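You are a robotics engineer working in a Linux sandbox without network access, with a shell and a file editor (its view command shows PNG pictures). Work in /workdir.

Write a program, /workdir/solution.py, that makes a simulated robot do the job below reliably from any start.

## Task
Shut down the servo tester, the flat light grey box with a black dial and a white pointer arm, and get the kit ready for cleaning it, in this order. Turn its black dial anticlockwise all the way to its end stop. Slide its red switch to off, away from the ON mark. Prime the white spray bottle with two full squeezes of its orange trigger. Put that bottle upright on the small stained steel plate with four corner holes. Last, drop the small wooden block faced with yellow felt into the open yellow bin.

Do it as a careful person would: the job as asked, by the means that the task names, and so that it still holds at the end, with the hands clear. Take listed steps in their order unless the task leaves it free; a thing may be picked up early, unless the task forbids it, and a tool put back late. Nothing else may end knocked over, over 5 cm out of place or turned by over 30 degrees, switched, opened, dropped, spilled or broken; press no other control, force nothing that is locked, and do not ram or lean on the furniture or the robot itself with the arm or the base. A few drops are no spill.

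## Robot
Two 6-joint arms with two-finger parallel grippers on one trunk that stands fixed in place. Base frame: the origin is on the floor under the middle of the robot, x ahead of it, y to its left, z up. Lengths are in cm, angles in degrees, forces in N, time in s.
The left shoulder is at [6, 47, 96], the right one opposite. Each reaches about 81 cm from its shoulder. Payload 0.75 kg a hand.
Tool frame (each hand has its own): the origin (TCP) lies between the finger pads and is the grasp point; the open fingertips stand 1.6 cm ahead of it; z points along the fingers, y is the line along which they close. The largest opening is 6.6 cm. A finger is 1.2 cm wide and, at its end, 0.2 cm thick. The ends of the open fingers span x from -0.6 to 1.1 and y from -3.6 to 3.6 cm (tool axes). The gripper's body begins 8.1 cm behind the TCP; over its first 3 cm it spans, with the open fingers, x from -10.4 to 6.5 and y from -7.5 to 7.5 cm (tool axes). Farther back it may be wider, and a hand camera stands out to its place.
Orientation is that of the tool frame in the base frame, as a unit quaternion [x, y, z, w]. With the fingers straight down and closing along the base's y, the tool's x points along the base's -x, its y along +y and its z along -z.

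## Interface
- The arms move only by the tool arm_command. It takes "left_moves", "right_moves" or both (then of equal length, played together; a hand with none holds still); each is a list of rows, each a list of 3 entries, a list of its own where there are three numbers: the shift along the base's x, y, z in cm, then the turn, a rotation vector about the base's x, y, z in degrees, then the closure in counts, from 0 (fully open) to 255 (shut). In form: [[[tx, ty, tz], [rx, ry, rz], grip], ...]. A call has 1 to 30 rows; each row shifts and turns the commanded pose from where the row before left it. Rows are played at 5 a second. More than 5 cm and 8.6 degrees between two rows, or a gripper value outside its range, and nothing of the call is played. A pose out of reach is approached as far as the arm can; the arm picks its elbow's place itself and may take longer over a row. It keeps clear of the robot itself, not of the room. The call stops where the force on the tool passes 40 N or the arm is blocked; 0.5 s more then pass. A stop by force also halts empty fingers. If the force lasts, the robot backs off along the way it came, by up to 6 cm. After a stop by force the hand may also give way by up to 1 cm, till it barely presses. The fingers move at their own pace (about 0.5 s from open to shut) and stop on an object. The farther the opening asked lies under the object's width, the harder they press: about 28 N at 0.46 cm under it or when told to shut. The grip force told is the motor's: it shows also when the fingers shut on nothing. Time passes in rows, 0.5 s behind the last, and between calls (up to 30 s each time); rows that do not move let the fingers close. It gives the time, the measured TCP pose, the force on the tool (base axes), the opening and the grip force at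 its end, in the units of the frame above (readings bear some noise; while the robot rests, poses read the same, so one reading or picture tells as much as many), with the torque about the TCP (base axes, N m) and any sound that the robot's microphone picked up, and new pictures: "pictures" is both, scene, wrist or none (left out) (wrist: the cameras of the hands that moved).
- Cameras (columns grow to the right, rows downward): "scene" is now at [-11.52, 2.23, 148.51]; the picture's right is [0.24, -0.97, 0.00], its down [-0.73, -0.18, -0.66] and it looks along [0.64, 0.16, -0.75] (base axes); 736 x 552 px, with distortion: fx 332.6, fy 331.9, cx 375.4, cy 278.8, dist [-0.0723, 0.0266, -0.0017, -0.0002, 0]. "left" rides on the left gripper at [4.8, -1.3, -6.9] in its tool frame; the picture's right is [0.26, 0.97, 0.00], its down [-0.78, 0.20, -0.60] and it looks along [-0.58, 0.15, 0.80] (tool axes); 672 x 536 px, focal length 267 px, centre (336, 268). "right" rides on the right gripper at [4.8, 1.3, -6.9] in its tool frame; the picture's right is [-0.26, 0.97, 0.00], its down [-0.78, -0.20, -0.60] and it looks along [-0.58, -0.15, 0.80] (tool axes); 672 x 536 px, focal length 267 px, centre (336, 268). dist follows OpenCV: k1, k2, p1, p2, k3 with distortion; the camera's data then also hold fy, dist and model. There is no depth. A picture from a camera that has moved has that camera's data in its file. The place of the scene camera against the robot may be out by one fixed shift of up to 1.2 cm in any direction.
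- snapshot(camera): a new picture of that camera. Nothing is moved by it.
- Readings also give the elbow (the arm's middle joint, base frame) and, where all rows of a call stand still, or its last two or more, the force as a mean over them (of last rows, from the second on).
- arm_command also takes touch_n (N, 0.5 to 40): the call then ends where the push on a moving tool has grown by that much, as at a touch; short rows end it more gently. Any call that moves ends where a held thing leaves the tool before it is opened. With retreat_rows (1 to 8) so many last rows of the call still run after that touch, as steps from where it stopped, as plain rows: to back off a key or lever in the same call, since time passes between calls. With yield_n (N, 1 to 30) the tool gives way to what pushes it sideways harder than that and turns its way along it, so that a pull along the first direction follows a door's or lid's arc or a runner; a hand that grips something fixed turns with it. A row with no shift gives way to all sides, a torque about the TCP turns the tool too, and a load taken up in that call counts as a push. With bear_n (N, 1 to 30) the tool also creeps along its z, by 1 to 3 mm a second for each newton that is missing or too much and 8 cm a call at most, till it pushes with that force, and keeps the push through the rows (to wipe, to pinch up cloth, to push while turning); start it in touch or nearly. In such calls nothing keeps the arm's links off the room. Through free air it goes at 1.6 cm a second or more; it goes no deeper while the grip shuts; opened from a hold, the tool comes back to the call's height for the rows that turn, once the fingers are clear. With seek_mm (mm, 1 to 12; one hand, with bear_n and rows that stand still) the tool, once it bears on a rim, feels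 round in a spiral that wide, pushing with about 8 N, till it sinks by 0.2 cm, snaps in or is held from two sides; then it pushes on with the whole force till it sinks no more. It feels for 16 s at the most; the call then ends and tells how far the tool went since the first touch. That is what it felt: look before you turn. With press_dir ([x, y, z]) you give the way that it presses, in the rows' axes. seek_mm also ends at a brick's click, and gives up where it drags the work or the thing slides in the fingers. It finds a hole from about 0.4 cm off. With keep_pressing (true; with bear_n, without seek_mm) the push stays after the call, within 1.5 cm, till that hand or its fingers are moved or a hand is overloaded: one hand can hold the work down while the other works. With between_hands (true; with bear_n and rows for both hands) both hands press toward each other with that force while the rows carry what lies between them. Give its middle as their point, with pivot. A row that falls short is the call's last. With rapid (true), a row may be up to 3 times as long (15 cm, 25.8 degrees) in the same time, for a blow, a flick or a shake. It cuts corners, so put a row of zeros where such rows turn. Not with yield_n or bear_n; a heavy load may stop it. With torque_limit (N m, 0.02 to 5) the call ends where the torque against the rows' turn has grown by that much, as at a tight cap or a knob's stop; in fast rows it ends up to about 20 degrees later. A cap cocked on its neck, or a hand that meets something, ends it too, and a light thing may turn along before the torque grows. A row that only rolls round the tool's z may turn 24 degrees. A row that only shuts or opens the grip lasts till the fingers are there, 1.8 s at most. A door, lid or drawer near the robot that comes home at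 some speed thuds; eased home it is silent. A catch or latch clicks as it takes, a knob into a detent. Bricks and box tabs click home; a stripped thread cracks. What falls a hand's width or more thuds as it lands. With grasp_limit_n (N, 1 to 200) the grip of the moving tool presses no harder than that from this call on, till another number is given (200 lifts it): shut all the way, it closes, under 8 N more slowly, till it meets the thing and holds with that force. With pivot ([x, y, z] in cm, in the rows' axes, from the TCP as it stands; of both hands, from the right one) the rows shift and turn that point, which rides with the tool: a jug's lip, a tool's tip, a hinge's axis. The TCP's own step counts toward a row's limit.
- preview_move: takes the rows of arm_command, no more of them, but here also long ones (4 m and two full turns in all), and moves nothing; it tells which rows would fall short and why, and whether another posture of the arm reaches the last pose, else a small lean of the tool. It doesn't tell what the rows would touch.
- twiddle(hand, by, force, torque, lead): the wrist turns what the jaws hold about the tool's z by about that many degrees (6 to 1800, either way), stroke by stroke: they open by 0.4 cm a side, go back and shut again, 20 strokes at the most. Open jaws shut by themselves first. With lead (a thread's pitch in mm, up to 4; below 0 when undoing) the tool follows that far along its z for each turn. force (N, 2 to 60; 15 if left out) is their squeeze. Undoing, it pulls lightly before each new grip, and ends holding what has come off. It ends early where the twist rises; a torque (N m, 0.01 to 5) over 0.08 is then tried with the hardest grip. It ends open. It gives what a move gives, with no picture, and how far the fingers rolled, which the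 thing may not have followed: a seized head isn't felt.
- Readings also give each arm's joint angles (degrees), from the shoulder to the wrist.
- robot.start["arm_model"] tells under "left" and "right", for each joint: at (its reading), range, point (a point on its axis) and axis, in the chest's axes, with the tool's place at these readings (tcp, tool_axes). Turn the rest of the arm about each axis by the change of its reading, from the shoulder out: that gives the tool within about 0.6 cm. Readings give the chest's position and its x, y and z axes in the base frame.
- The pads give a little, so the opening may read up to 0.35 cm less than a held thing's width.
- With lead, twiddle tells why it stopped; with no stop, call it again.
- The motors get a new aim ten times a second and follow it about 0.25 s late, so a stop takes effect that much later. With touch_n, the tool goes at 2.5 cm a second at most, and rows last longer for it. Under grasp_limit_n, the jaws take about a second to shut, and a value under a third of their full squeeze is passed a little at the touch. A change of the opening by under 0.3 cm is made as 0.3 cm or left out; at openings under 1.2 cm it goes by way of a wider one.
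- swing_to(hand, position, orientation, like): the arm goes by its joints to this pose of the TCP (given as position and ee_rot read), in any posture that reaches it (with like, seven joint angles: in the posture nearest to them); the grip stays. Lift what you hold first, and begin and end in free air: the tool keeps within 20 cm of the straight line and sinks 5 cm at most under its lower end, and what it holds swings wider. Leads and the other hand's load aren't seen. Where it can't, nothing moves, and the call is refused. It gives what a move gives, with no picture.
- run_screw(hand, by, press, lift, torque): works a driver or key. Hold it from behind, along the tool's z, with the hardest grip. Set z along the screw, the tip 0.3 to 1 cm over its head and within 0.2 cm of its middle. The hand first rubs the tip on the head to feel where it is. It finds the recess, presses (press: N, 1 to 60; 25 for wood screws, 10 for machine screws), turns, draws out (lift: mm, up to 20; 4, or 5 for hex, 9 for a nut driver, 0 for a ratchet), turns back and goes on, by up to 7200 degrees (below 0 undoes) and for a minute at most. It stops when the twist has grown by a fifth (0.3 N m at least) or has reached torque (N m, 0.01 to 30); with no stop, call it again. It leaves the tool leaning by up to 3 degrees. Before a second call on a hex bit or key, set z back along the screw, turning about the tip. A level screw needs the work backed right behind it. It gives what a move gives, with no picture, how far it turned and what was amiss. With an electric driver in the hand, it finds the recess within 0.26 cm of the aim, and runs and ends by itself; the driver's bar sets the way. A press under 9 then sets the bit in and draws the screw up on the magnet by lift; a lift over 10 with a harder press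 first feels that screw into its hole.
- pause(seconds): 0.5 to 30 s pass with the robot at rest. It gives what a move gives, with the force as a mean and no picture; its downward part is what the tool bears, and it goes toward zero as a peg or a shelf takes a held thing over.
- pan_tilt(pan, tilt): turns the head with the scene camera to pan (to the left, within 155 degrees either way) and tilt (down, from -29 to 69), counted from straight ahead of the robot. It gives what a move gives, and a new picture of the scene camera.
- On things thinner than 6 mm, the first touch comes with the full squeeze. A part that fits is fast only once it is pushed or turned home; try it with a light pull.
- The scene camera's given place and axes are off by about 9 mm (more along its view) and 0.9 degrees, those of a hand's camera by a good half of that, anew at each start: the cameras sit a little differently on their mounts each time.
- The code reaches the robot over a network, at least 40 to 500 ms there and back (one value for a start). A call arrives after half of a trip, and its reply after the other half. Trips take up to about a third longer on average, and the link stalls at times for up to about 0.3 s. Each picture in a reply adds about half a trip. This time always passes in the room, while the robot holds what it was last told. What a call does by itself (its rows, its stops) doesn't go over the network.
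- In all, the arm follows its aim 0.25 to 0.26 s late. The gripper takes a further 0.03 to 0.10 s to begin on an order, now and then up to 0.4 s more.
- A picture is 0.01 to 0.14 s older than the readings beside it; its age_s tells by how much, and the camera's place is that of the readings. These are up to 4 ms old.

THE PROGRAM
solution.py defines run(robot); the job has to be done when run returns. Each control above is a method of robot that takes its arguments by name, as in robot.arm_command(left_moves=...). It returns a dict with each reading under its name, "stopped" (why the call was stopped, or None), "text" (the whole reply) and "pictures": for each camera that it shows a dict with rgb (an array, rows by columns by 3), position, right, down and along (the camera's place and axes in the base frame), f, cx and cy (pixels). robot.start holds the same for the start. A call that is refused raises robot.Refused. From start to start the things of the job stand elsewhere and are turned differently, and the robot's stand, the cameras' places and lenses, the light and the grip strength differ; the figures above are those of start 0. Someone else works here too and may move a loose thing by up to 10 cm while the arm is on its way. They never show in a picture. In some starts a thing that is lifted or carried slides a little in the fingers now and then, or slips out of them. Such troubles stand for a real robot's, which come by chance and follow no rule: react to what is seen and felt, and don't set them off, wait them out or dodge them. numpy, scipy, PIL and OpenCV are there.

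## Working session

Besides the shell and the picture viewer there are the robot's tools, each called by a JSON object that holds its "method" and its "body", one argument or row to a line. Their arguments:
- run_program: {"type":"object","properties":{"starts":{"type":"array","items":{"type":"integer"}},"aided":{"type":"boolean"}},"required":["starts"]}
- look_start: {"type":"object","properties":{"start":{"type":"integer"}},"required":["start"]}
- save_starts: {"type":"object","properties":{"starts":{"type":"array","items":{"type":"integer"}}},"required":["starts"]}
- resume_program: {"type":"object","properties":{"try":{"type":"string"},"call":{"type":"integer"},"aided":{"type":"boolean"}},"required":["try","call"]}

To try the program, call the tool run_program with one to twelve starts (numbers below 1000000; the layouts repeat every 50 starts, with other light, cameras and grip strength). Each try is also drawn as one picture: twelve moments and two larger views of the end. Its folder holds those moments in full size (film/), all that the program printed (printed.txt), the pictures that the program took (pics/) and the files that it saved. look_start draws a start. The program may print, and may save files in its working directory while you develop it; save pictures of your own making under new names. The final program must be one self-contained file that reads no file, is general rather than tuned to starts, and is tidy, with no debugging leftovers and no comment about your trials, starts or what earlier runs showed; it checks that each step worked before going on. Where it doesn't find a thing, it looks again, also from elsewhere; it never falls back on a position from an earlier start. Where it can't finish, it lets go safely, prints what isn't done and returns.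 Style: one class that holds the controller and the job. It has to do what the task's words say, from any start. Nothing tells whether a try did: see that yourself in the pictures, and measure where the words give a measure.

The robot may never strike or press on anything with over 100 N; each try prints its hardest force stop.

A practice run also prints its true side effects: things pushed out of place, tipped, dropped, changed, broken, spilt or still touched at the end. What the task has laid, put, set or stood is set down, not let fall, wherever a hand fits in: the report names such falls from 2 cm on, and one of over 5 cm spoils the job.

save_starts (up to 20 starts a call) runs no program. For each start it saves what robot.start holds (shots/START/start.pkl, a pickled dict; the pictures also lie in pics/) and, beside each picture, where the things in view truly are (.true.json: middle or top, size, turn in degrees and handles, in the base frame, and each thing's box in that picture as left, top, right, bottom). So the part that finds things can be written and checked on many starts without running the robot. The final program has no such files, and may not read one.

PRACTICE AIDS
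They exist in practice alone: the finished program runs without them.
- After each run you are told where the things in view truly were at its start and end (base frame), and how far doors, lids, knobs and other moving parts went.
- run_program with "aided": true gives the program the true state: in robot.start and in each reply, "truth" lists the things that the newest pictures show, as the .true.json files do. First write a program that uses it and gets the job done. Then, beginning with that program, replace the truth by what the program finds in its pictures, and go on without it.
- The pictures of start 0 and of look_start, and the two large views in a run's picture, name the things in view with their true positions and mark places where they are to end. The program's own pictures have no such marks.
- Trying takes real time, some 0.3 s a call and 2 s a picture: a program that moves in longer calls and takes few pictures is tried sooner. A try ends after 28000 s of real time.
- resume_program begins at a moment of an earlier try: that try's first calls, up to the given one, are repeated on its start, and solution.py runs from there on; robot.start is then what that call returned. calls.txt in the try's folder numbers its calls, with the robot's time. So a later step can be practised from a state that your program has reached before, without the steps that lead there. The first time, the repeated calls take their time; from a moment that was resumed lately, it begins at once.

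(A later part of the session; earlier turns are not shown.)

```bash
cd /workdir; cat > tab.py <<'E'
import json,pickle,glob
for s in range(50):
    try: st=pickle.load(open(f'shots/{s}/start.pkl','rb'))
    except: continue
    th={}
    for c in ['left','right','scene']:
        for t in json.load(open(f'shots/{s}/pics/000_{c}.true.json'))['things']: th[t['name']]=t
    def f(n):
        t=th.get(n)
        if not t: return '      --      '
        return '%5.1f %5.1f %4s'%(t['centre'][0],t['centre'][1],int(t.get('yaw',t.get('now',0))))
    print('%2d'%s,'dial',f('servo dial'),'T',th.get('servo tester',{}).get('yaw'),'bot',f('flux remover bottle'),'pl',f('steel plate'),'blk',f('felt block'),'bin',f('parts bin'),'L',[round(x) for x in st['left_position']],'R',[round(x) for x in st['right_position']])
E
python3 tab.py; cat > mont.py <<'E'
import sys,cv2,numpy as np
out=sys.argv[1]; cols=int(sys.argv[2]); sc=float(sys.argv[3]); fs=sys.argv[4:]
ims=[cv2.imread(f) for f in fs]
ims=[cv2.resize(i,None,fx=sc,fy=sc,interpolation=cv2.INTER_AREA if sc<1 else cv2.INTER_CUBIC) for i in ims]
h=max(i.shape[0] for i in ims); w=max(i.shape[1] for i in ims)
rows=(len(ims)+cols-1)//cols
M=np.zeros((rows*h,cols*w,3),np.uint8)
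for k,i in enumerate(ims):
    r,c=divmod(k,cols); M[r*h:r*h+i.shape[0],c*w:c*w+i.shape[1]]=i
    cv2.putText(M,'/'.join(fs[k].replace('/pics','').split('/')[-2:])[:40],(c*w+3,r*h+14),0,0.45,(0,255,255),1)
cv2.imwrite(out,M)
E
python3 mont.py m.png 2 1 shots/{1,2,5,6}/pics/000_scene.png
```

```text
 0 dial  47.4 -26.1   80 T -90.0 bot  43.4  -2.6   25 pl  52.0  12.0  -90 blk  38.5  18.0   -8 bin  40.4  33.9 -176 L [27, 11, 117] R [27, -12, 117]
 1 dial  37.4 -36.1   80 T -90.0 bot  29.1 -25.4  171 pl  45.8  -5.0   95 blk  38.3  14.2 -174 bin  34.0  26.5 -126 L [30, 47, 116] R [30, -32, 117]
 2 dial  52.4 -41.1   80 T -90.0 bot  56.9 -28.7  -61 pl  57.0  -3.0  -90 blk  45.6   0.6   73 bin  55.8  21.4  -28 L [30, 47, 116] R [27, -23, 117]
 3 dial  42.4 -31.1   80 T -90.0 bot  38.7  -9.5 -121 pl  47.0   7.0  -90 blk  36.6   8.6  -15 bin  35.6  25.2   98 L [30, 47, 116] R [28, -21, 117]
 4 dial  37.4 -36.1   80 T -90.0 bot  39.6 -17.2  -32 pl  41.7   0.0  -89 blk  30.4   8.7  -29 bin  31.3  25.2  130 L [30, 47, 116] R [30, -29, 117]
 5 dial  62.4 -26.1   80 T None bot  62.2 -14.4   97 pl  67.0  12.0  -90 blk  56.6   1.4   55 bin  64.1  32.5  -56 L [30, 47, 116] R [24, -67, 116]
 6 dial  52.4 -31.1   80 T None bot  51.4 -12.1  139 pl  57.0   3.7 -100 blk  43.3  19.7   69 bin  62.4  30.4   -7 L [30, 47, 116] R [23, -68, 116]
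 7 dial  42.4 -31.1   80 T -90.0 bot  48.7 -15.8  -44 pl  43.1   0.7   35 blk  34.0  16.6  -35 bin  47.3  27.5 -144 L [30, 47, 116] R [31, -18, 117]
 8 dial  42.4 -31.1   80 T -90.0 bot  47.3  -9.1  -90 pl  46.1   5.9  -77 blk  34.0   7.3  -83 bin  37.2  32.4  -72 L [30, 47, 116] R [30, -19, 117]
 9 dial  57.4 -26.1   80 T None bot  56.2  -6.4  173 pl  59.5  14.4  -90 blk  50.7  20.6   96 bin  55.5  35.4   24 L [30, 47, 117] R [25, -66, 116]
10 dial  57.4 -26.1   80 T None bot  49.6  -2.5   49 pl  62.6  16.4  -81 blk  50.8  20.1 -148 bin  66.0  37.6  -32 L [27, 11, 117] R [26, -65, 116]
11 dial  47.4 -36.1   80 T -90.0 bot  55.8 -14.6  171 pl  52.0   2.0  -90 blk  41.8   7.4  138 bin  39.5  22.5  117 L [30, 47, 116] R [27, -23, 117]
12 dial  42.4 -31.1   80 T -90.0 bot  32.7 -17.8  -88 pl  47.0   7.0  -90 blk  37.1  -4.8  122 bin  37.5  22.0  -37 L [30, 47, 120] R [27, -23, 120]
13 dial  57.4 -21.1   80 T None bot  53.4  -3.8 -116 pl  62.0  17.0  -90 blk  51.7   9.9 -178 bin  61.4  39.7   35 L [27, 11, 117] R [26, -65, 116]
14 dial  37.4 -36.1   80 T -90.0 bot  47.2 -11.2  175 pl  42.0   2.0  -90 blk  30.5   5.7  -19 bin  40.8  24.2   83 L [30, 47, 116] R [28, -22, 117]
15 dial  52.4 -31.1   80 T -90.0 bot  47.0 -18.6   93 pl  55.8   5.1  -81 blk  43.5  -1.3  112 bin  45.0  24.0   26 L [30, 47, 116] R [30, -19, 117]
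16 dial  57.4 -26.1   80 T -90.0 bot  56.8 -13.5  160 pl  63.2   6.8    4 blk  48.4   0.9 -135 bin  59.6  39.7 -133 L [30, 47, 117] R [26, -12, 117]
17 dial  57.4 -26.1   80 T None bot  47.5   3.7   92 pl  61.1   1.8  123 blk  50.6  15.4   -7 bin  52.4  34.2 -123 L [30, 47, 116] R [25, -66, 116]
18 dial  47.4 -26.1   80 T -90.0 bot  51.3 -10.9  120 pl  52.0  12.0  -90 blk  38.7  17.4   70 bin  50.6  27.4   80 L [30, 47, 116] R [30, -20, 117]
19 dial  52.4 -21.1   80 T -90.0 bot  42.6   7.0  -97 pl  57.4   5.3  -79 blk  43.8  23.4   24 bin  46.8  36.6   56 L [26, 12, 117] R [27, -11, 117]
20 dial  42.4 -31.1   80 T -90.0 bot  39.4 -13.9   80 pl  48.5   4.4   93 blk  41.5  17.1   38 bin  35.3  32.0 -160 L [30, 47, 116] R [29, -21, 117]
21 dial  47.4 -36.1   80 T -90.0 bot  54.7 -20.0  156 pl  48.4  -4.7   27 blk  39.5  14.8  104 bin  48.5  27.0 -157 L [30, 47, 119] R [27, -23, 119]
22 dial  57.4 -26.1   80 T None bot  59.8  -0.8    1 pl  62.0  12.0  -90 blk  49.4  12.1   91 bin  54.1  35.2   46 L [28, 9, 117] R [25, -66, 116]
23 dial  62.4 -31.1   80 T -90.0 bot  64.5 -11.5  -29 pl  67.0   7.0  -90 blk  52.8  13.4 -178 bin  61.4  34.1   62 L [30, 47, 116] R [29, -20, 117]
24 dial  62.4 -31.1   80 T None bot  69.4 -11.7  102 pl  65.4   4.3  -90 blk  55.3   0.3   89 bin  58.8  30.2  146 L [30, 47, 116] R [23, -68, 116]
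25 dial  57.4 -26.1   80 T -90.0 bot  51.9  -2.4 -159 pl  62.0  12.0  -90 blk  52.0  17.1  128 bin  61.1  32.9   11 L [30, 47, 116] R [31, -18, 117]
26 dial  47.4 -26.1   80 T -90.0 bot  51.1  -7.6 -136 pl  52.0  12.0  -90 blk  40.9  16.4  153 bin  47.6  30.5  105 L [30, 47, 116] R [27, -11, 117]
27 dial  42.4 -31.1   80 T -90.0 bot  51.8 -14.0  -33 pl  47.8  12.0   82 blk  32.6  10.6  -60 bin  41.8  32.2 -111 L [28, 9, 116] R [26, -13, 117]
28 dial  47.4 -26.1   80 T None bot  58.3  -5.9  -17 pl  52.0  12.0  -90 blk  40.7   9.8  168 bin  42.7  26.4  -21 L [27, 11, 117] R [24, -67, 116]
29 dial  57.4 -31.1   80 T -90.0 bot  54.8 -19.5  161 pl  61.7   5.9  -99 blk  47.7  15.9  -85 bin  61.6  22.4  -17 L [30, 47, 116] R [30, -19, 117]
```

View /workdir/m.png

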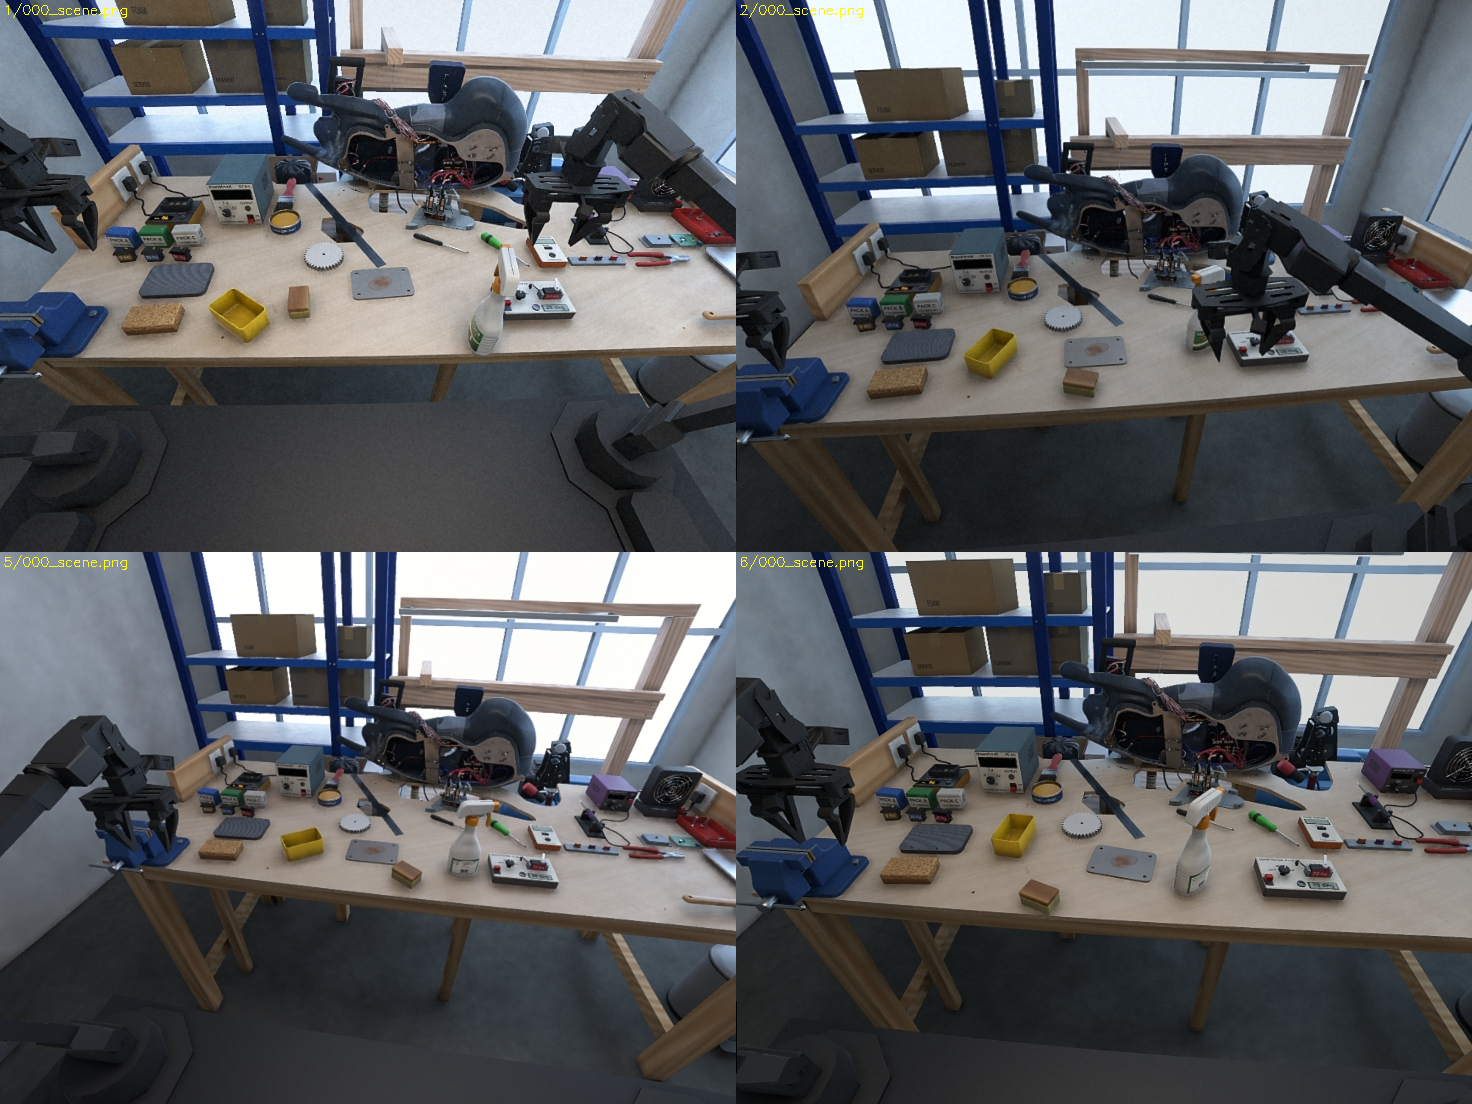

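```bash
cd /workdir; cat > crop.py <<'E'
import sys,json,cv2,numpy as np,glob
name=sys.argv[1]; cam=sys.argv[2]; S=int(sys.argv[3]); ims=[]
for s in range(50):
    try: T=json.load(open(f'shots/{s}/pics/000_{cam}.true.json'))
    except: continue
    for t in T['things']:
        if t['name']==name:
            im=cv2.imread(f'shots/{s}/pics/000_{cam}.png'); l,tp,r,b=t['box']; cx,cy=(l+r)//2,(tp+b)//2; h=max(r-l,b-tp)//2+8
            p=cv2.copyMakeBorder(im,300,300,300,300,0)[cy-h+300:cy+h+300,cx-h+300:cx+h+300]
            p=cv2.resize(p,(S,S),interpolation=cv2.INTER_CUBIC); cv2.putText(p,f"{s} {t.get('yaw')}",(2,14),0,.5,(0,0,255),1); ims.append(p)
cols=1500//S; ims=ims[:cols*(1200//S)]
while len(ims)%cols: ims.append(ims[0]*0)
cv2.imwrite(sys.argv[4],np.vstack([np.hstack(ims[i:i+cols]) for i in range(0,len(ims),cols)]))
E
python3 crop.py "flux remover bottle" scene 250 m.png; python3 crop.py "servo tester" right 370 m2.png
```

```text
(no output)
```

View /workdir/m.png

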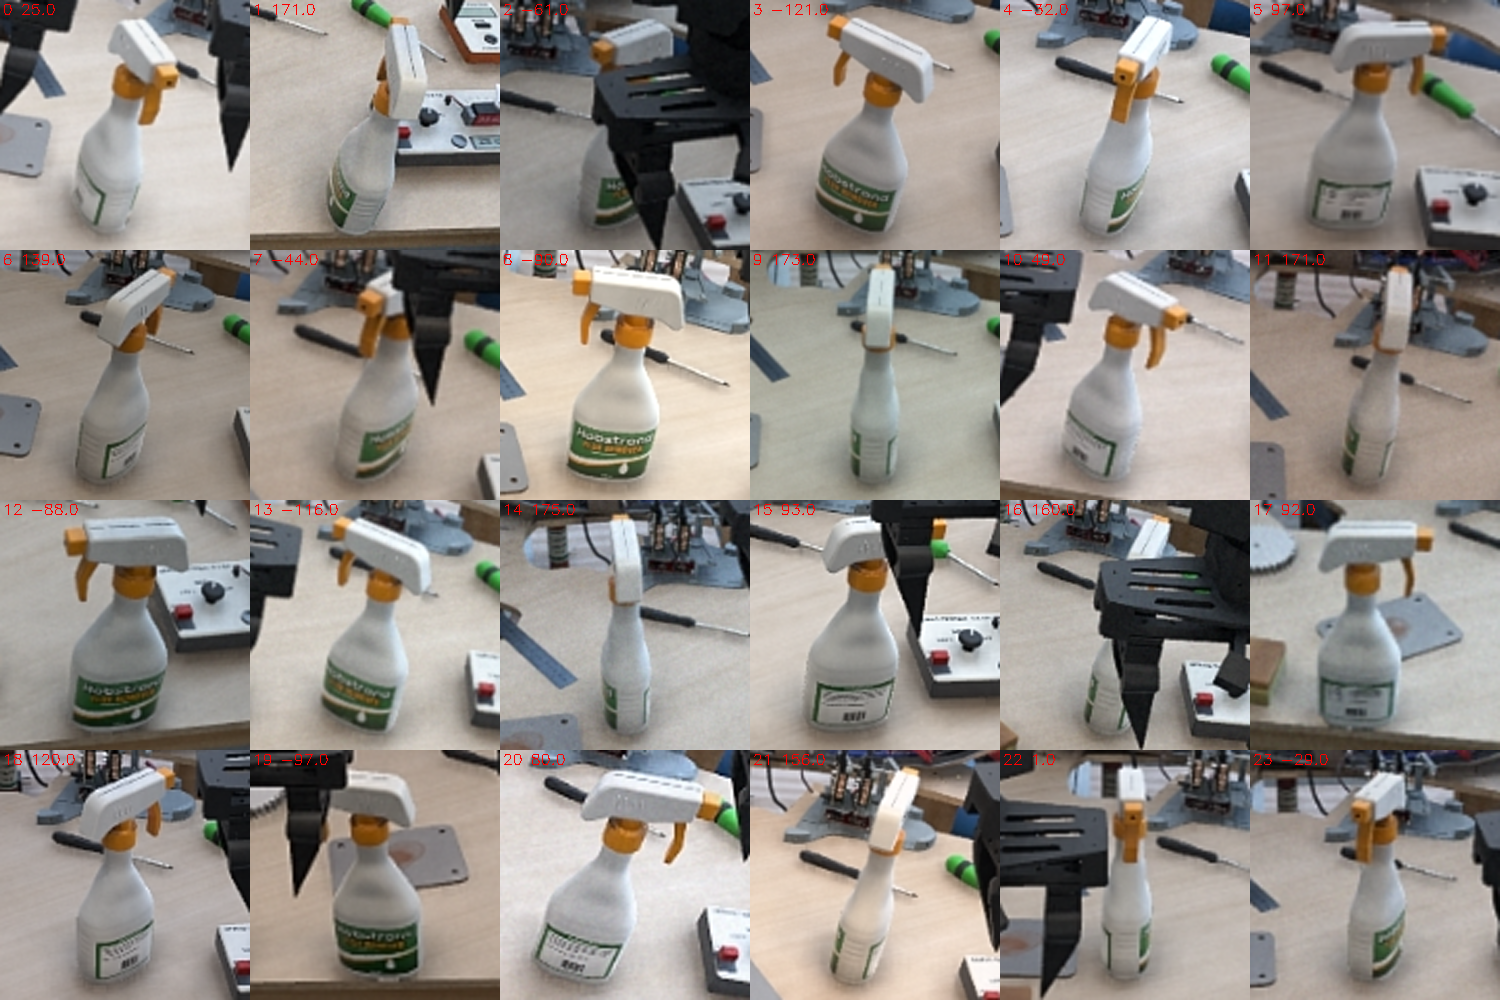

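View /workdir/m2.png

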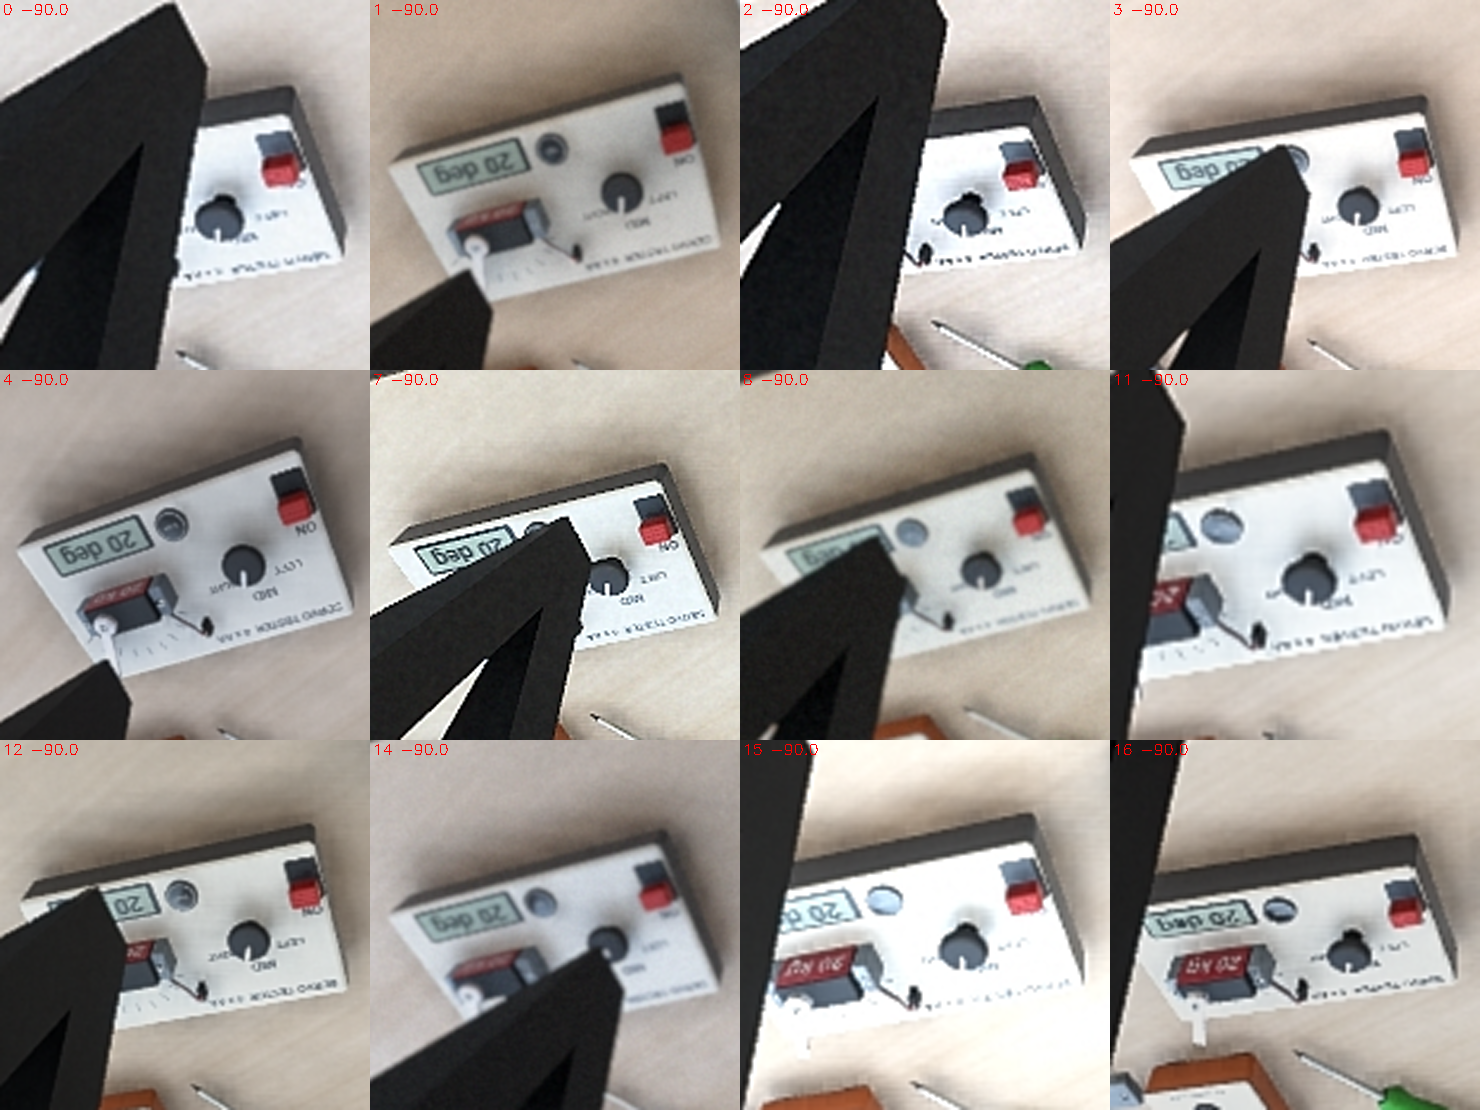

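```bash
cd /workdir; cat > solution.py <<'E'
import numpy as np, os, sys, pickle
from scipy.spatial.transform import Rotation as Ro

def tool(heading, lean, roll=0):
    R0=np.diag([-1.,1,-1])
    return Ro.from_euler('z',heading,degrees=True).as_matrix()@Ro.from_euler('y',-lean,degrees=True).as_matrix()@R0@Ro.from_euler('z',roll,degrees=True).as_matrix()

def run(robot):
    print(os.getcwd(), os.listdir('.'), sys.version, dir(robot))
    st=robot.start
    print(st.keys())
    T={t['name']:t for t in st['truth']} if isinstance(st['truth'],list) else st['truth']
    print(T)
    last=st
    def show(r,h='right'):
        print(r['time'],r['stopped'],r[h+'_position'],r[h+'_ee_rot'],r[h+'_force'],r[h+'_finger_gap'],r[h+'_gripper_force'],r[h+'_joint angles'])
    r=robot.arm_command(right_moves=[[[0,0,0],[0,0,0],0]]*2); print(r['text']); print(r.keys())
    for i in range(3):
        r=robot.arm_command(right_moves=[[[0,0,0],[0,0,0],0]]*2); show(r)
    for d in ([0,-2,0],[0,-2,0],[0,-.2,0],[0,-.2,0],[0,-.2,0],[0,.2,0],[0,.2,0],[0,.2,0],[0,.2,0],[0,0,-.2],[0,0,-.2],[0,0,-.2],[0,0,.2],[0,0,.2],[0,0,.2],[0,0,.2],[.2,0,0],[.2,0,0],[.2,0,0],[-.2,0,0],[-.2,0,0],[-.2,0,0]):
        r=robot.arm_command(right_moves=[[d,[0,0,0],0]]); print(d,end=' '); show(r)
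    r=robot.preview_move(right_moves=[[[50,0,0],[0,0,0],0]]); print(r)
    for g in (50,100,150,200,230,255):
        r=robot.arm_command(right_moves=[[[0,0,0],[0,0,0],g]],pictures='wrist'); print(g,end=' ');show(r)
    r=robot.pan_tilt(pan=-20,tilt=45); print(r['text'])
    r=robot.snapshot(camera='left'); print(r['text'], r.keys())
E
```

```text
(no output)
```

{"method": "run_program", "body": {
  "starts": [3],
  "aided": true
}}

```text
start 3: the program ran to its end; ended at 33 s after 35 calls; force stops 0; side effects: none; picture: runs/003_start3/film.png
truly, at the start (base frame, cm): servo dial middle [42.4, -31.1, 94.3], turned to 80.0 degrees (shut 0.0, open 120.0); servo tester switch middle [40.6, -27.6, 93.8], slid to 1.0 (shut 0.0, open 1.0); flux remover bottle trigger middle [40.3, -6.9, 108.0], turned to -0.0 degrees (shut 0.0, open 20.0); flux remover bottle middle [38.7, -9.5, 101.2], turned -121.0 degrees; steel plate middle [47.0, 7.0, 90.2], turned -90.0 degrees; felt block middle [36.6, 8.6, 91.8], turned -15.0 degrees; parts bin middle [35.6, 25.2, 92.6], turned 98.0 degrees; sanding block middle [39.0, 51.0, 91.5], turned -85.0 degrees; sweep key middle [39.5, -34.2, 93.4], slid to -0.0 (shut 0.0, open 0.2); vice jaw middle [31.1, 72.0, 97.0], slid to 0.0 (shut 0.0, open 8.0); servo horn middle [43.6, -39.8, 95.8], turned to 20.1 degrees (shut -70.0, open 70.0); servo tester middle [43.0, -35.0, 92.7], turned -90.0 degrees; vice screw bar middle [23.6, 72.0, 94.6], turned to 0.0 degrees (shut 0.0, open 200.0); printed panel middle [52.0, 51.0, 90.6], turned -87.0 degrees; servo middle [60.7, 53.0, 92.0], turned -96.0 degrees; servo middle [60.7, 60.5, 92.0], turned -88.0 degrees
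truly, at the end (base frame, cm): servo dial middle [42.4, -31.1, 94.3], turned to 80.0 degrees (shut 0.0, open 120.0); servo tester switch middle [40.6, -27.6, 93.8], slid to 1.0 (shut 0.0, open 1.0); flux remover bottle trigger middle [40.3, -6.9, 108.0], turned to -0.0 degrees (shut 0.0, open 20.0); flux remover bottle middle [38.7, -9.5, 101.2], turned -121.0 degrees; steel plate middle [47.0, 7.0, 90.2], turned -90.0 degrees; felt block middle [36.6, 8.6, 91.8], turned -15.0 degrees; parts bin middle [35.6, 25.2, 92.6], turned 98.0 degrees; sanding block middle [39.0, 51.0, 91.5], turned -85.0 degrees; sweep key middle [39.5, -34.2, 93.4], slid to -0.0 (shut 0.0, open 0.2); servo horn middle [43.6, -39.8, 95.8], turned to 20.0 degrees (shut -70.0, open 70.0); servo tester middle [43.0, -35.0, 92.7], turned -90.0 degrees; vice jaw middle [31.1, 72.0, 97.0], slid to 0.0 (shut 0.0, open 8.0); vice screw bar middle [23.6, 72.0, 94.6], turned to 0.0 degrees (shut 0.0, open 200.0); printed panel middle [52.0, 51.0, 90.6], turned -87.0 degrees; servo middle [60.7, 53.0, 92.0], turned -96.0 degrees; servo middle [60.7, 60.5, 92.0], turned -88.0 degrees
truly, parts that move: servo dial turns from 0 (shut) to 120 (open) degrees: 80 at the start, 80 to 80 on the way, 80 at the end; servo tester switch slides from 0 (shut) to 10 (open) mm: 10 at the start, 10 to 10 on the way, 10 at the end; flux remover bottle trigger turns from 0 (shut) to 20 (open) degrees: -0 at the start, -0 to -0 on the way, -0 at the end; sweep key slides from 0 (shut) to 2 (open) mm: -0 at the start, -0 to -0 on the way, -0 at the end; vice jaw slides from 0 (shut) to 80 (open) mm: 0 at the start, 0 to 0 on the way, 0 at the end; servo horn turns from -70 (shut) to 70 (open) degrees: 20.1 at the start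, 20 to 20.1 on the way, 20 at the end; vice screw bar turns from 0 (shut) to 200 (open) degrees: 0 at the start, 0 to 0 on the way, 0 at the end
-70.0, 70.0]}, {'name': 'servo tester', 'centre': [43.0, -35.0, 92.7], 'size': [17.0, 10.0, 5.4], 'yaw': -90.0, 'tilt': 0, 'foot_top_z': [90.0, 95.4]}, {'name': 'vice jaw', 'centre': [31.1, 72.0, 97.0], 'moves': 'slides', 'axis': [-1.0, 0.0, 0.0], 'now': 0.0, 'shut_open': [0.0, 8.0]}, {'name': 'vice screw bar', 'centre': [23.6, 72.0, 94.6], 'handles': [[23.4, 72.0, 94.6]], 'moves': 'turns', 'axis': [-1.0, 0.0, 0.0], 'pivot': [25.2, 72.0, 94.6], 'now': 0.0, 'shut_open': [0.0, 200.0]}, {'name': 'printed panel', 'centre': [52.0, 51.0, 90.6], 'size': [16.0, 11.0, 1.2], 'yaw': -87.0, 'tilt': 0, 'foot_top_z': [90.0, 91.2]}, {'name': 'servo', 'centre': [60.7, 53.0, 92.0], 'size': [5.3, 2.3, 4.1], 'yaw': -96.0, 'tilt': 0, 'foot_top_z': [90.0, 94.1]}, {'name': 'servo', 'centre': [60.7, 60.5, 92.0], 'size': [5.3, 2.3, 4.1], 'yaw': -88.0, 'tilt': 0, 'foot_top_z': [90.0, 94.1]}], 'pictures': {}}
50 25.4 None [28.6, -24.83, 116.99] [-0.002, 1.0, -0.003, -0.002] [6.3, 4.2, 7.1] 5.29 0.0 [44.5, -4.3, 0.0, 73.6, 0.0, 111.0, 44.3]
100 26.4 None [28.59, -24.84, 116.96] [-0.002, 1.0, -0.003, -0.002] [5.8, 5.0, 7.6] 4.0 0.0 [44.5, -4.3, 0.0, 73.7, 0.0, 111.0, 44.3]
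150 27.6 None [28.57, -24.84, 116.95] [-0.002, 1.0, -0.003, -0.003] [-2.1, -1.2, -3.9] 2.7 0.0 [44.5, -4.3, 0.0, 73.7, 0.0, 111.0, 44.3]
200 28.8 None [28.56, -24.85, 116.96] [-0.002, 1.0, -0.003, -0.003] [-0.8, -0.2, -3.8] 1.4 0.1 [44.5, -4.3, 0.0, 73.7, 0.0, 111.1, 44.3]
230 30.1 None [28.55, -24.86, 116.97] [-0.002, 1.0, -0.004, -0.003] [-0.8, -0.6, -3.1] 0.61 0.1 [44.5, -4.3, 0.0, 73.7, 0.0, 111.1, 44.3]
255 31.2 None [28.54, -24.87, 116.96] [-0.002, 1.0, -0.004, -0.003] [-1.6, -1.2, -2.8] 0.0 24.0 [44.5, -4.3, 0.0, 73.7, 0.0, 111.2, 44.3]
time: 32.9
left_position: [30.02, 47.01, 116.33]
left_ee_rot: [0.002, 1.0, 0.0, -0.005]
left_force: [-0.3, 0.3, -0.4]
left_torque: [-0.02, -0.06, -0.04]
left_finger_gap: 6.59
left_gripper_force: 0.0
left_joint angles: [0.0, -18.9, 0.0, 89.4, 0.0, 110.0, -0.2]
left_elbow: [1.88, 47.0, 126.29]
right_position: [28.54, -24.87, 116.97]
right_ee_rot: [-0.002, 1.0, -0.004, -0.003]
right_force: [-0.8, -0.4, -2.8]
right_torque: [0.12, -0.27, -0.03]
right_finger_gap: 0.0
right_gripper_force: 23.6
right_joint angles: [44.5, -4.3, 0.0, 73.7, 0.0, 111.2, 44.3]
right_elbow: [8.6, -44.39, 126.39]
chest position: [0.01, 0.02, 96.01]
chest axes: [[1.0, 0.0, 0.0], [0.0, 1.0, 0.0], [0.0, 0.0, 1.0]]
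head pan, tilt: [-20.0, 44.9]
taken dict_keys(['stopped', 'text', 'taken', 'truth', 'pictures'])
```

```bash
cd /workdir; ls -R runs/003_start3 | head -60; cut -c1-400 runs/003_start3/printed.txt; head -5 runs/003_start3/calls.txt
```

```text
runs/003_start3:
calls.txt
film
film.png
pics
printed.txt
solution.py

runs/003_start3/film:
00_0s.png
01_5s.png
02_5s.png
03_11s.png
04_16s.png
05_16s.png
06_21s.png
07_21s.png
08_28s.png
09_33s.png
10_33s.png
11_33s.png

runs/003_start3/pics:
000_left.json
000_left.png
000_right.json
000_right.png
000_scene.json
000_scene.png
032_right.json
032_right.png
033_right.json
033_right.png
034_right.json
034_right.png
036_right.json
036_right.png
037_right.json
037_right.png
038_right.json
038_right.png
039_scene.json
039_scene.png
040_left.json
040_left.png
/workdir/runs/003_start3 ['.link', 'solution.py', 'printed.txt', 'pics'] 3.13.15 (main, Aug  5 2026, 12:25:43) [GCC 15.3.0] ['Refused', '__class__', '__delattr__', '__dict__', '__dir__', '__doc__', '__eq__', '__firstlineno__', '__format__', '__ge__', '__getattr__', '__getattribute__', '__getstate__', '__gt__', '__hash__', '__init__', '__init_subclass__', '__le__', '__lt__', '__module__', '__ne__',
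dict_keys(['stopped', 'text', 'time', 'left_position', 'left_ee_rot', 'left_force', 'left_torque', 'left_finger_gap', 'left_gripper_force', 'left_joint angles', 'left_elbow', 'right_position', 'right_ee_rot', 'right_force', 'right_torque', 'right_finger_gap', 'right_gripper_force', 'right_joint angles', 'right_elbow', 'chest position', 'chest axes', 'head pan, tilt', 'truth', 'pictures', 'arm_mode
{'servo dial': {'name': 'servo dial', 'centre': [42.4, -31.1, 94.3], 'handles': [[42.4, -31.1, 94.6]], 'moves': 'turns', 'axis': [0.0, 0.0, -1.0], 'pivot': [42.4, -31.1, 93.2], 'now': 80.0, 'shut_open': [0.0, 120.0]}, 'servo tester switch': {'name': 'servo tester switch', 'centre': [40.6, -27.6, 93.8], 'handles': [[40.6, -27.6, 93.9]], 'moves': 'slides', 'axis': [1.0, 0.0, 0.0], 'now': 1.0, 'shut_
time: 1.1
left_position: [30.04, 47.03, 116.32]
left_ee_rot: [0.001, 1.0, -0.001, -0.004]
left_force: [-0.5, 0.1, -1.3]
left_mean force: [-0.31, 0.56, -1.27]
left_torque: [-0.08, -0.24, -0.08]
left_finger_gap: 6.59
left_gripper_force: 0.1
left_joint angles: [-0.1, -18.9, 0.0, 89.5, 0.1, 109.9, -0.2]
left_elbow: [1.88, 47.0, 126.29]
right_position: [28.42, -21.18, 116.73]
right_ee_rot: [-0.001, 1.0, -0.005, -0.004]
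right_force: [-7.4, -7.1, -11.7]
right_mean force: [-6.84, -7.57, -10.69]
right_torque: [0.24, -0.25, 0.01]
right_finger_gap: 6.59
right_gripper_force: 0.0
right_joint angles: [49.1, 1.0, 0.0, 67.8, 0.0, 112.0, 49.0]
right_elbow: [10.29, -42.1, 125.89]
right joints allow a turn about the tool's z of: [120.0, -220.0]
chest position: [0.01, 0.02, 96.01]
chest axes: [[1.0, 0.0, 0.0], [0.0, 1.0, 0.0], [0.0, 0.0, 1.0]]
head pan, tilt: [7.3, 39.1]
dict_keys(['stopped', 'text', 'time', 'left_position', 'left_ee_rot', 'left_force', 'left_mean force', 'left_torque', 'left_finger_gap', 'left_gripper_force', 'left_joint angles', 'left_elbow', 'right_position', 'right_ee_rot', 'right_force', 'right_mean force', 'right_torque', 'right_finger_gap', 'right_gripper_force', 'right_joint angles', 'right_elbow', "right joints allow a turn about the tool
2.2 None [28.39, -21.17, 116.76] [-0.001, 1.0, -0.005, -0.004] [-6.9, -8.2, -9.6] 6.59 0.1 [49.1, 1.0, 0.0, 67.8, 0.0, 112.0, 49.0]
3.3 None [28.4, -21.17, 116.78] [-0.001, 1.0, -0.005, -0.004] [-5.6, -6.4, -9.4] 6.59 0.1 [49.1, 1.0, 0.0, 67.7, 0.0, 112.0, 49.0]
4.4 None [28.4, -21.16, 116.79] [-0.001, 1.0, -0.005, -0.004] [-5.5, -6.2, -7.5] 6.59 0.0 [49.1, 1.0, 0.0, 67.7, 0.0, 112.0, 49.0]
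[0, -2, 0] 5.3 None [28.72, -22.65, 116.23] [0.0, 1.0, -0.012, -0.01] [10.9, 11.0, 10.3] 6.59 0.0 [47.0, -0.5, 0.0, 70.7, 0.0, 111.7, 46.9]
[0, -2, 0] 6.2 None [28.72, -24.64, 116.38] [0.0, 1.0, -0.011, -0.01] [10.3, 10.8, 10.7] 6.59 0.0 [44.6, -3.3, 0.0, 73.8, 0.0, 111.3, 44.5]
[0, -0.2, 0] 7.1 None [28.73, -24.88, 116.35] [0.0, 1.0, -0.01, -0.01] [9.1, 11.2, 9.1] 6.59 0.1 [44.2, -3.6, 0.0, 74.2, 0.0, 111.3, 44.2]
[0, -0.2, 0] 8.0 None [28.64, -25.16, 116.36] [0.0, 1.0, -0.011, -0.011] [10.6, 10.6, 11.6] 6.59 0.1 [44.0, -4.1, 0.0, 74.7, 0.0, 111.2, 43.9]
[0, -0.2, 0] 8.9 None [28.65, -25.31, 116.31] [0.0, 1.0, -0.01, -0.01] [10.4, 9.9, 11.1] 6.59 0.1 [43.8, -4.4, 0.0, 75.1, 0.0, 111.1, 43.7]
[0, 0.2, 0] 9.8 None [28.65, -25.33, 116.3] [0.0, 1.0, -0.01, -0.01] [9.2, 7.4, 7.9] 6.59 0.3 [43.7, -4.5, 0.0, 75.2, 0.0, 111.0, 43.7]
[0, 0.2, 0] 10.7 None [28.58, -25.26, 116.33] [-0.001, 1.0, -0.01, -0.01] [-2.3, -2.9, -7.8] 6.59 0.0 [44.0, -4.5, 0.0, 75.1, 0.0, 111.0, 43.8]
[0, 0.2, 0] 11.7 None [28.46, -25.09, 116.44] [-0.001, 1.0, -0.009, -0.009] [0.2, -0.5, -2.4] 6.59 0.0 [44.3, -4.5, 0.0, 74.9, 0.0, 111.0, 44.1]
[0, 0.2, 0] 12.6 None [28.42, -24.97, 116.52] [-0.002, 1.0, -0.007, -0.007] [-4.2, -5.7, -8.2] 6.59 0.1 [44.5, -4.5, 0.0, 74.8, 0.0, 110.9, 44.3]
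[0, 0, -0.2] 13.4 None [28.49, -24.86, 116.52] [-0.002, 1.0, -0.005, -0.004] [4.9, 5.1, 7.1] 6.59 0.1 [44.6, -4.5, 0.0, 74.8, 0.0, 110.6, 44.4]
[0, 0, -0.2] 14.3 None [28.54, -24.82, 116.34] [-0.002, 1.0, -0.005, -0.004] [5.9, 5.3, 8.2] 6.59 0.1 [44.6, -4.5, 0.0, 75.1, 0.0, 110.1, 44.4]
[0, 0, -0.2] 15.2 None [28.58, -24.75, 116.0] [-0.002, 1.0, -0.005, -0.005] [6.9, 6.1, 9.0] 6.59 0.1 [44.6, -4.5, 0.0, 75.8, 0.0, 109.6, 44.4]
[0, 0, 0.2] 16.1 None [28.52, -24.73, 116.01] [-0.001, 1.0, -0.006, -0.006] [-2.0, -2.2, -6.3] 6.59 0.0 [44.7, -4.5, 0.0, 75.8, 0.0, 109.7, 44.5]
[0, 0, 0.2] 17.0 None [28.46, -24.81, 116.18] [-0.001, 1.0, -0.007, -0.006] [-3.9, -4.6, -10.1] 6.59 0.0 [44.7, -4.5, 0.0, 75.4, 0.0, 110.1, 44.5]
[0, 0, 0.2] 17.9 None [28.43, -24.82, 116.36] [-0.001, 1.0, -0.006, -0.006] [-4.7, -4.0, -9.7] 6.59 0.2 [44.7, -4.5, 0.0, 75.2, 0.0, 110.4, 44.5]
[0, 0, 0.2] 18.8 None [28.47, -24.9, 116.78] [-0.001, 1.0, -0.004, -0.004] [-6.6, -5.0, -10.8] 6.59 0.0 [44.6, -4.5, 0.0, 74.3, 0.0, 110.9, 44.4]
[0.2, 0, 0] 19.7 None [28.56, -24.98, 116.87] [-0.001, 1.0, -0.004, -0.003] [-7.1, -6.0, -10.4] 6.59 0.1 [44.3, -4.5, 0.0, 74.1, 0.0, 110.9, 44.2]
[0.2, 0, 0] 20.6 None [28.65, -25.01, 117.02] [-0.001, 1.0, -0.002, -0.001] [-9.4, -8.6, -12.3] 6.59 0.1 [44.2, -4.5, 0.0, 73.8, 0.0, 110.9, 44.0]
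[0.2, 0, 0] 21.5 None [28.76, -25.0, 117.0] [-0.001, 1.0, -0.002, -0.001] [-9.9, -8.3, -11.3] 6.59 0.0 [44.1, -4.3, 0.0, 73.6, 0.0, 111.0, 43.9]
[-0.2, 0, 0] 22.4 None [28.79, -25.0, 117.01] [-0.001, 1.0, -0.002, -0.001] [-0.4, -2.3, -1.6] 6.59 0.0 [44.0, -4.3, 0.0, 73.5, 0.0, 111.0, 43.8]
[-0.2, 0, 0] 23.3 None [28.68, -24.91, 117.03] [-0.001, 1.0, -0.002, -0.001] [0.7, 0.4, 0.9] 6.59 0.0 [44.3, -4.3, 0.0, 73.5, 0.0, 111.0, 44.1]
[-0.2, 0, 0] 24.1 None [28.63, -24.86, 117.02] [-0.001, 1.0, -0.002, -0.001] [5.0, 2.4, 4.3] 6.59 0.2 [44.4, -4.3, 0.0, 73.5, 0.0, 111.0, 44.2]
{'stopped': None, 'text': 'right hand would fall short: row 1 (row 1: joint 5 at its end (1 is at the shoulder); short by 34.2 cm and 0.0 degrees; no clear posture reaches the last pose from here)', 'right hand would fall short': 'row 1 (row 1: joint 5 at its end (1 is at the shoulder); short by 34.2 cm and 0.0 degrees; no clear posture reaches the last pose from here)', 'truth': [{'name': 'servo 
50 25.4 None [28.6, -24.83, 116.99] [-0.002, 1.0, -0.003, -0.002] [6.3, 4.2, 7.1] 5.29 0.0 [44.5, -4.3, 0.0, 73.6, 0.0, 111.0, 44.3]
100 26.4 None [28.59, -24.84, 116.96] [-0.002, 1.0, -0.003, -0.002] [5.8, 5.0, 7.6] 4.0 0.0 [44.5, -4.3, 0.0, 73.7, 0.0, 111.0, 44.3]
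150 27.6 None [28.57, -24.84, 116.95] [-0.002, 1.0, -0.003, -0.003] [-2.1, -1.2, -3.9] 2.7 0.0 [44.5, -4.3, 0.0, 73.7, 0.0, 111.0, 44.3]
200 28.8 None [28.56, -24.85, 116.96] [-0.002, 1.0, -0.003, -0.003] [-0.8, -0.2, -3.8] 1.4 0.1 [44.5, -4.3, 0.0, 73.7, 0.0, 111.1, 44.3]
230 30.1 None [28.55, -24.86, 116.97] [-0.002, 1.0, -0.004, -0.003] [-0.8, -0.6, -3.1] 0.61 0.1 [44.5, -4.3, 0.0, 73.7, 0.0, 111.1, 44.3]
255 31.2 None [28.54, -24.87, 116.96] [-0.002, 1.0, -0.004, -0.003] [-1.6, -1.2, -2.8] 0.0 24.0 [44.5, -4.3, 0.0, 73.7, 0.0, 111.2, 44.3]
time: 32.9
left_position: [30.02, 47.01, 116.33]
left_ee_rot: [0.002, 1.0, 0.0, -0.005]
left_force: [-0.3, 0.3, -0.4]
left_torque: [-0.02, -0.06, -0.04]
left_finger_gap: 6.59
left_gripper_force: 0.0
left_joint angles: [0.0, -18.9, 0.0, 89.4, 0.0, 110.0, -0.2]
left_elbow: [1.88, 47.0, 126.29]
right_position: [28.54, -24.87, 116.97]
right_ee_rot: [-0.002, 1.0, -0.004, -0.003]
right_force: [-0.8, -0.4, -2.8]
right_torque: [0.12, -0.27, -0.03]
right_finger_gap: 0.0
right_gripper_force: 23.6
right_joint angles: [44.5, -4.3, 0.0, 73.7, 0.0, 111.2, 44.3]
right_elbow: [8.6, -44.39, 126.39]
chest position: [0.01, 0.02, 96.01]
chest axes: [[1.0, 0.0, 0.0], [0.0, 1.0, 0.0], [0.0, 0.0, 1.0]]
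head pan, tilt: [-20.0, 44.9]
taken dict_keys(['stopped', 'text', 'taken', 'truth', 'pictures'])
1 1.1 s arm_command
2 2.2 s arm_command
3 3.3 s arm_command
4 4.4 s arm_command
5 5.3 s arm_command
```

```bash
cd /workdir; python3 mont.py m.png 2 1 runs/003_start3/pics/{000,033,036,038}_right.png
```

```text
(no output)
```

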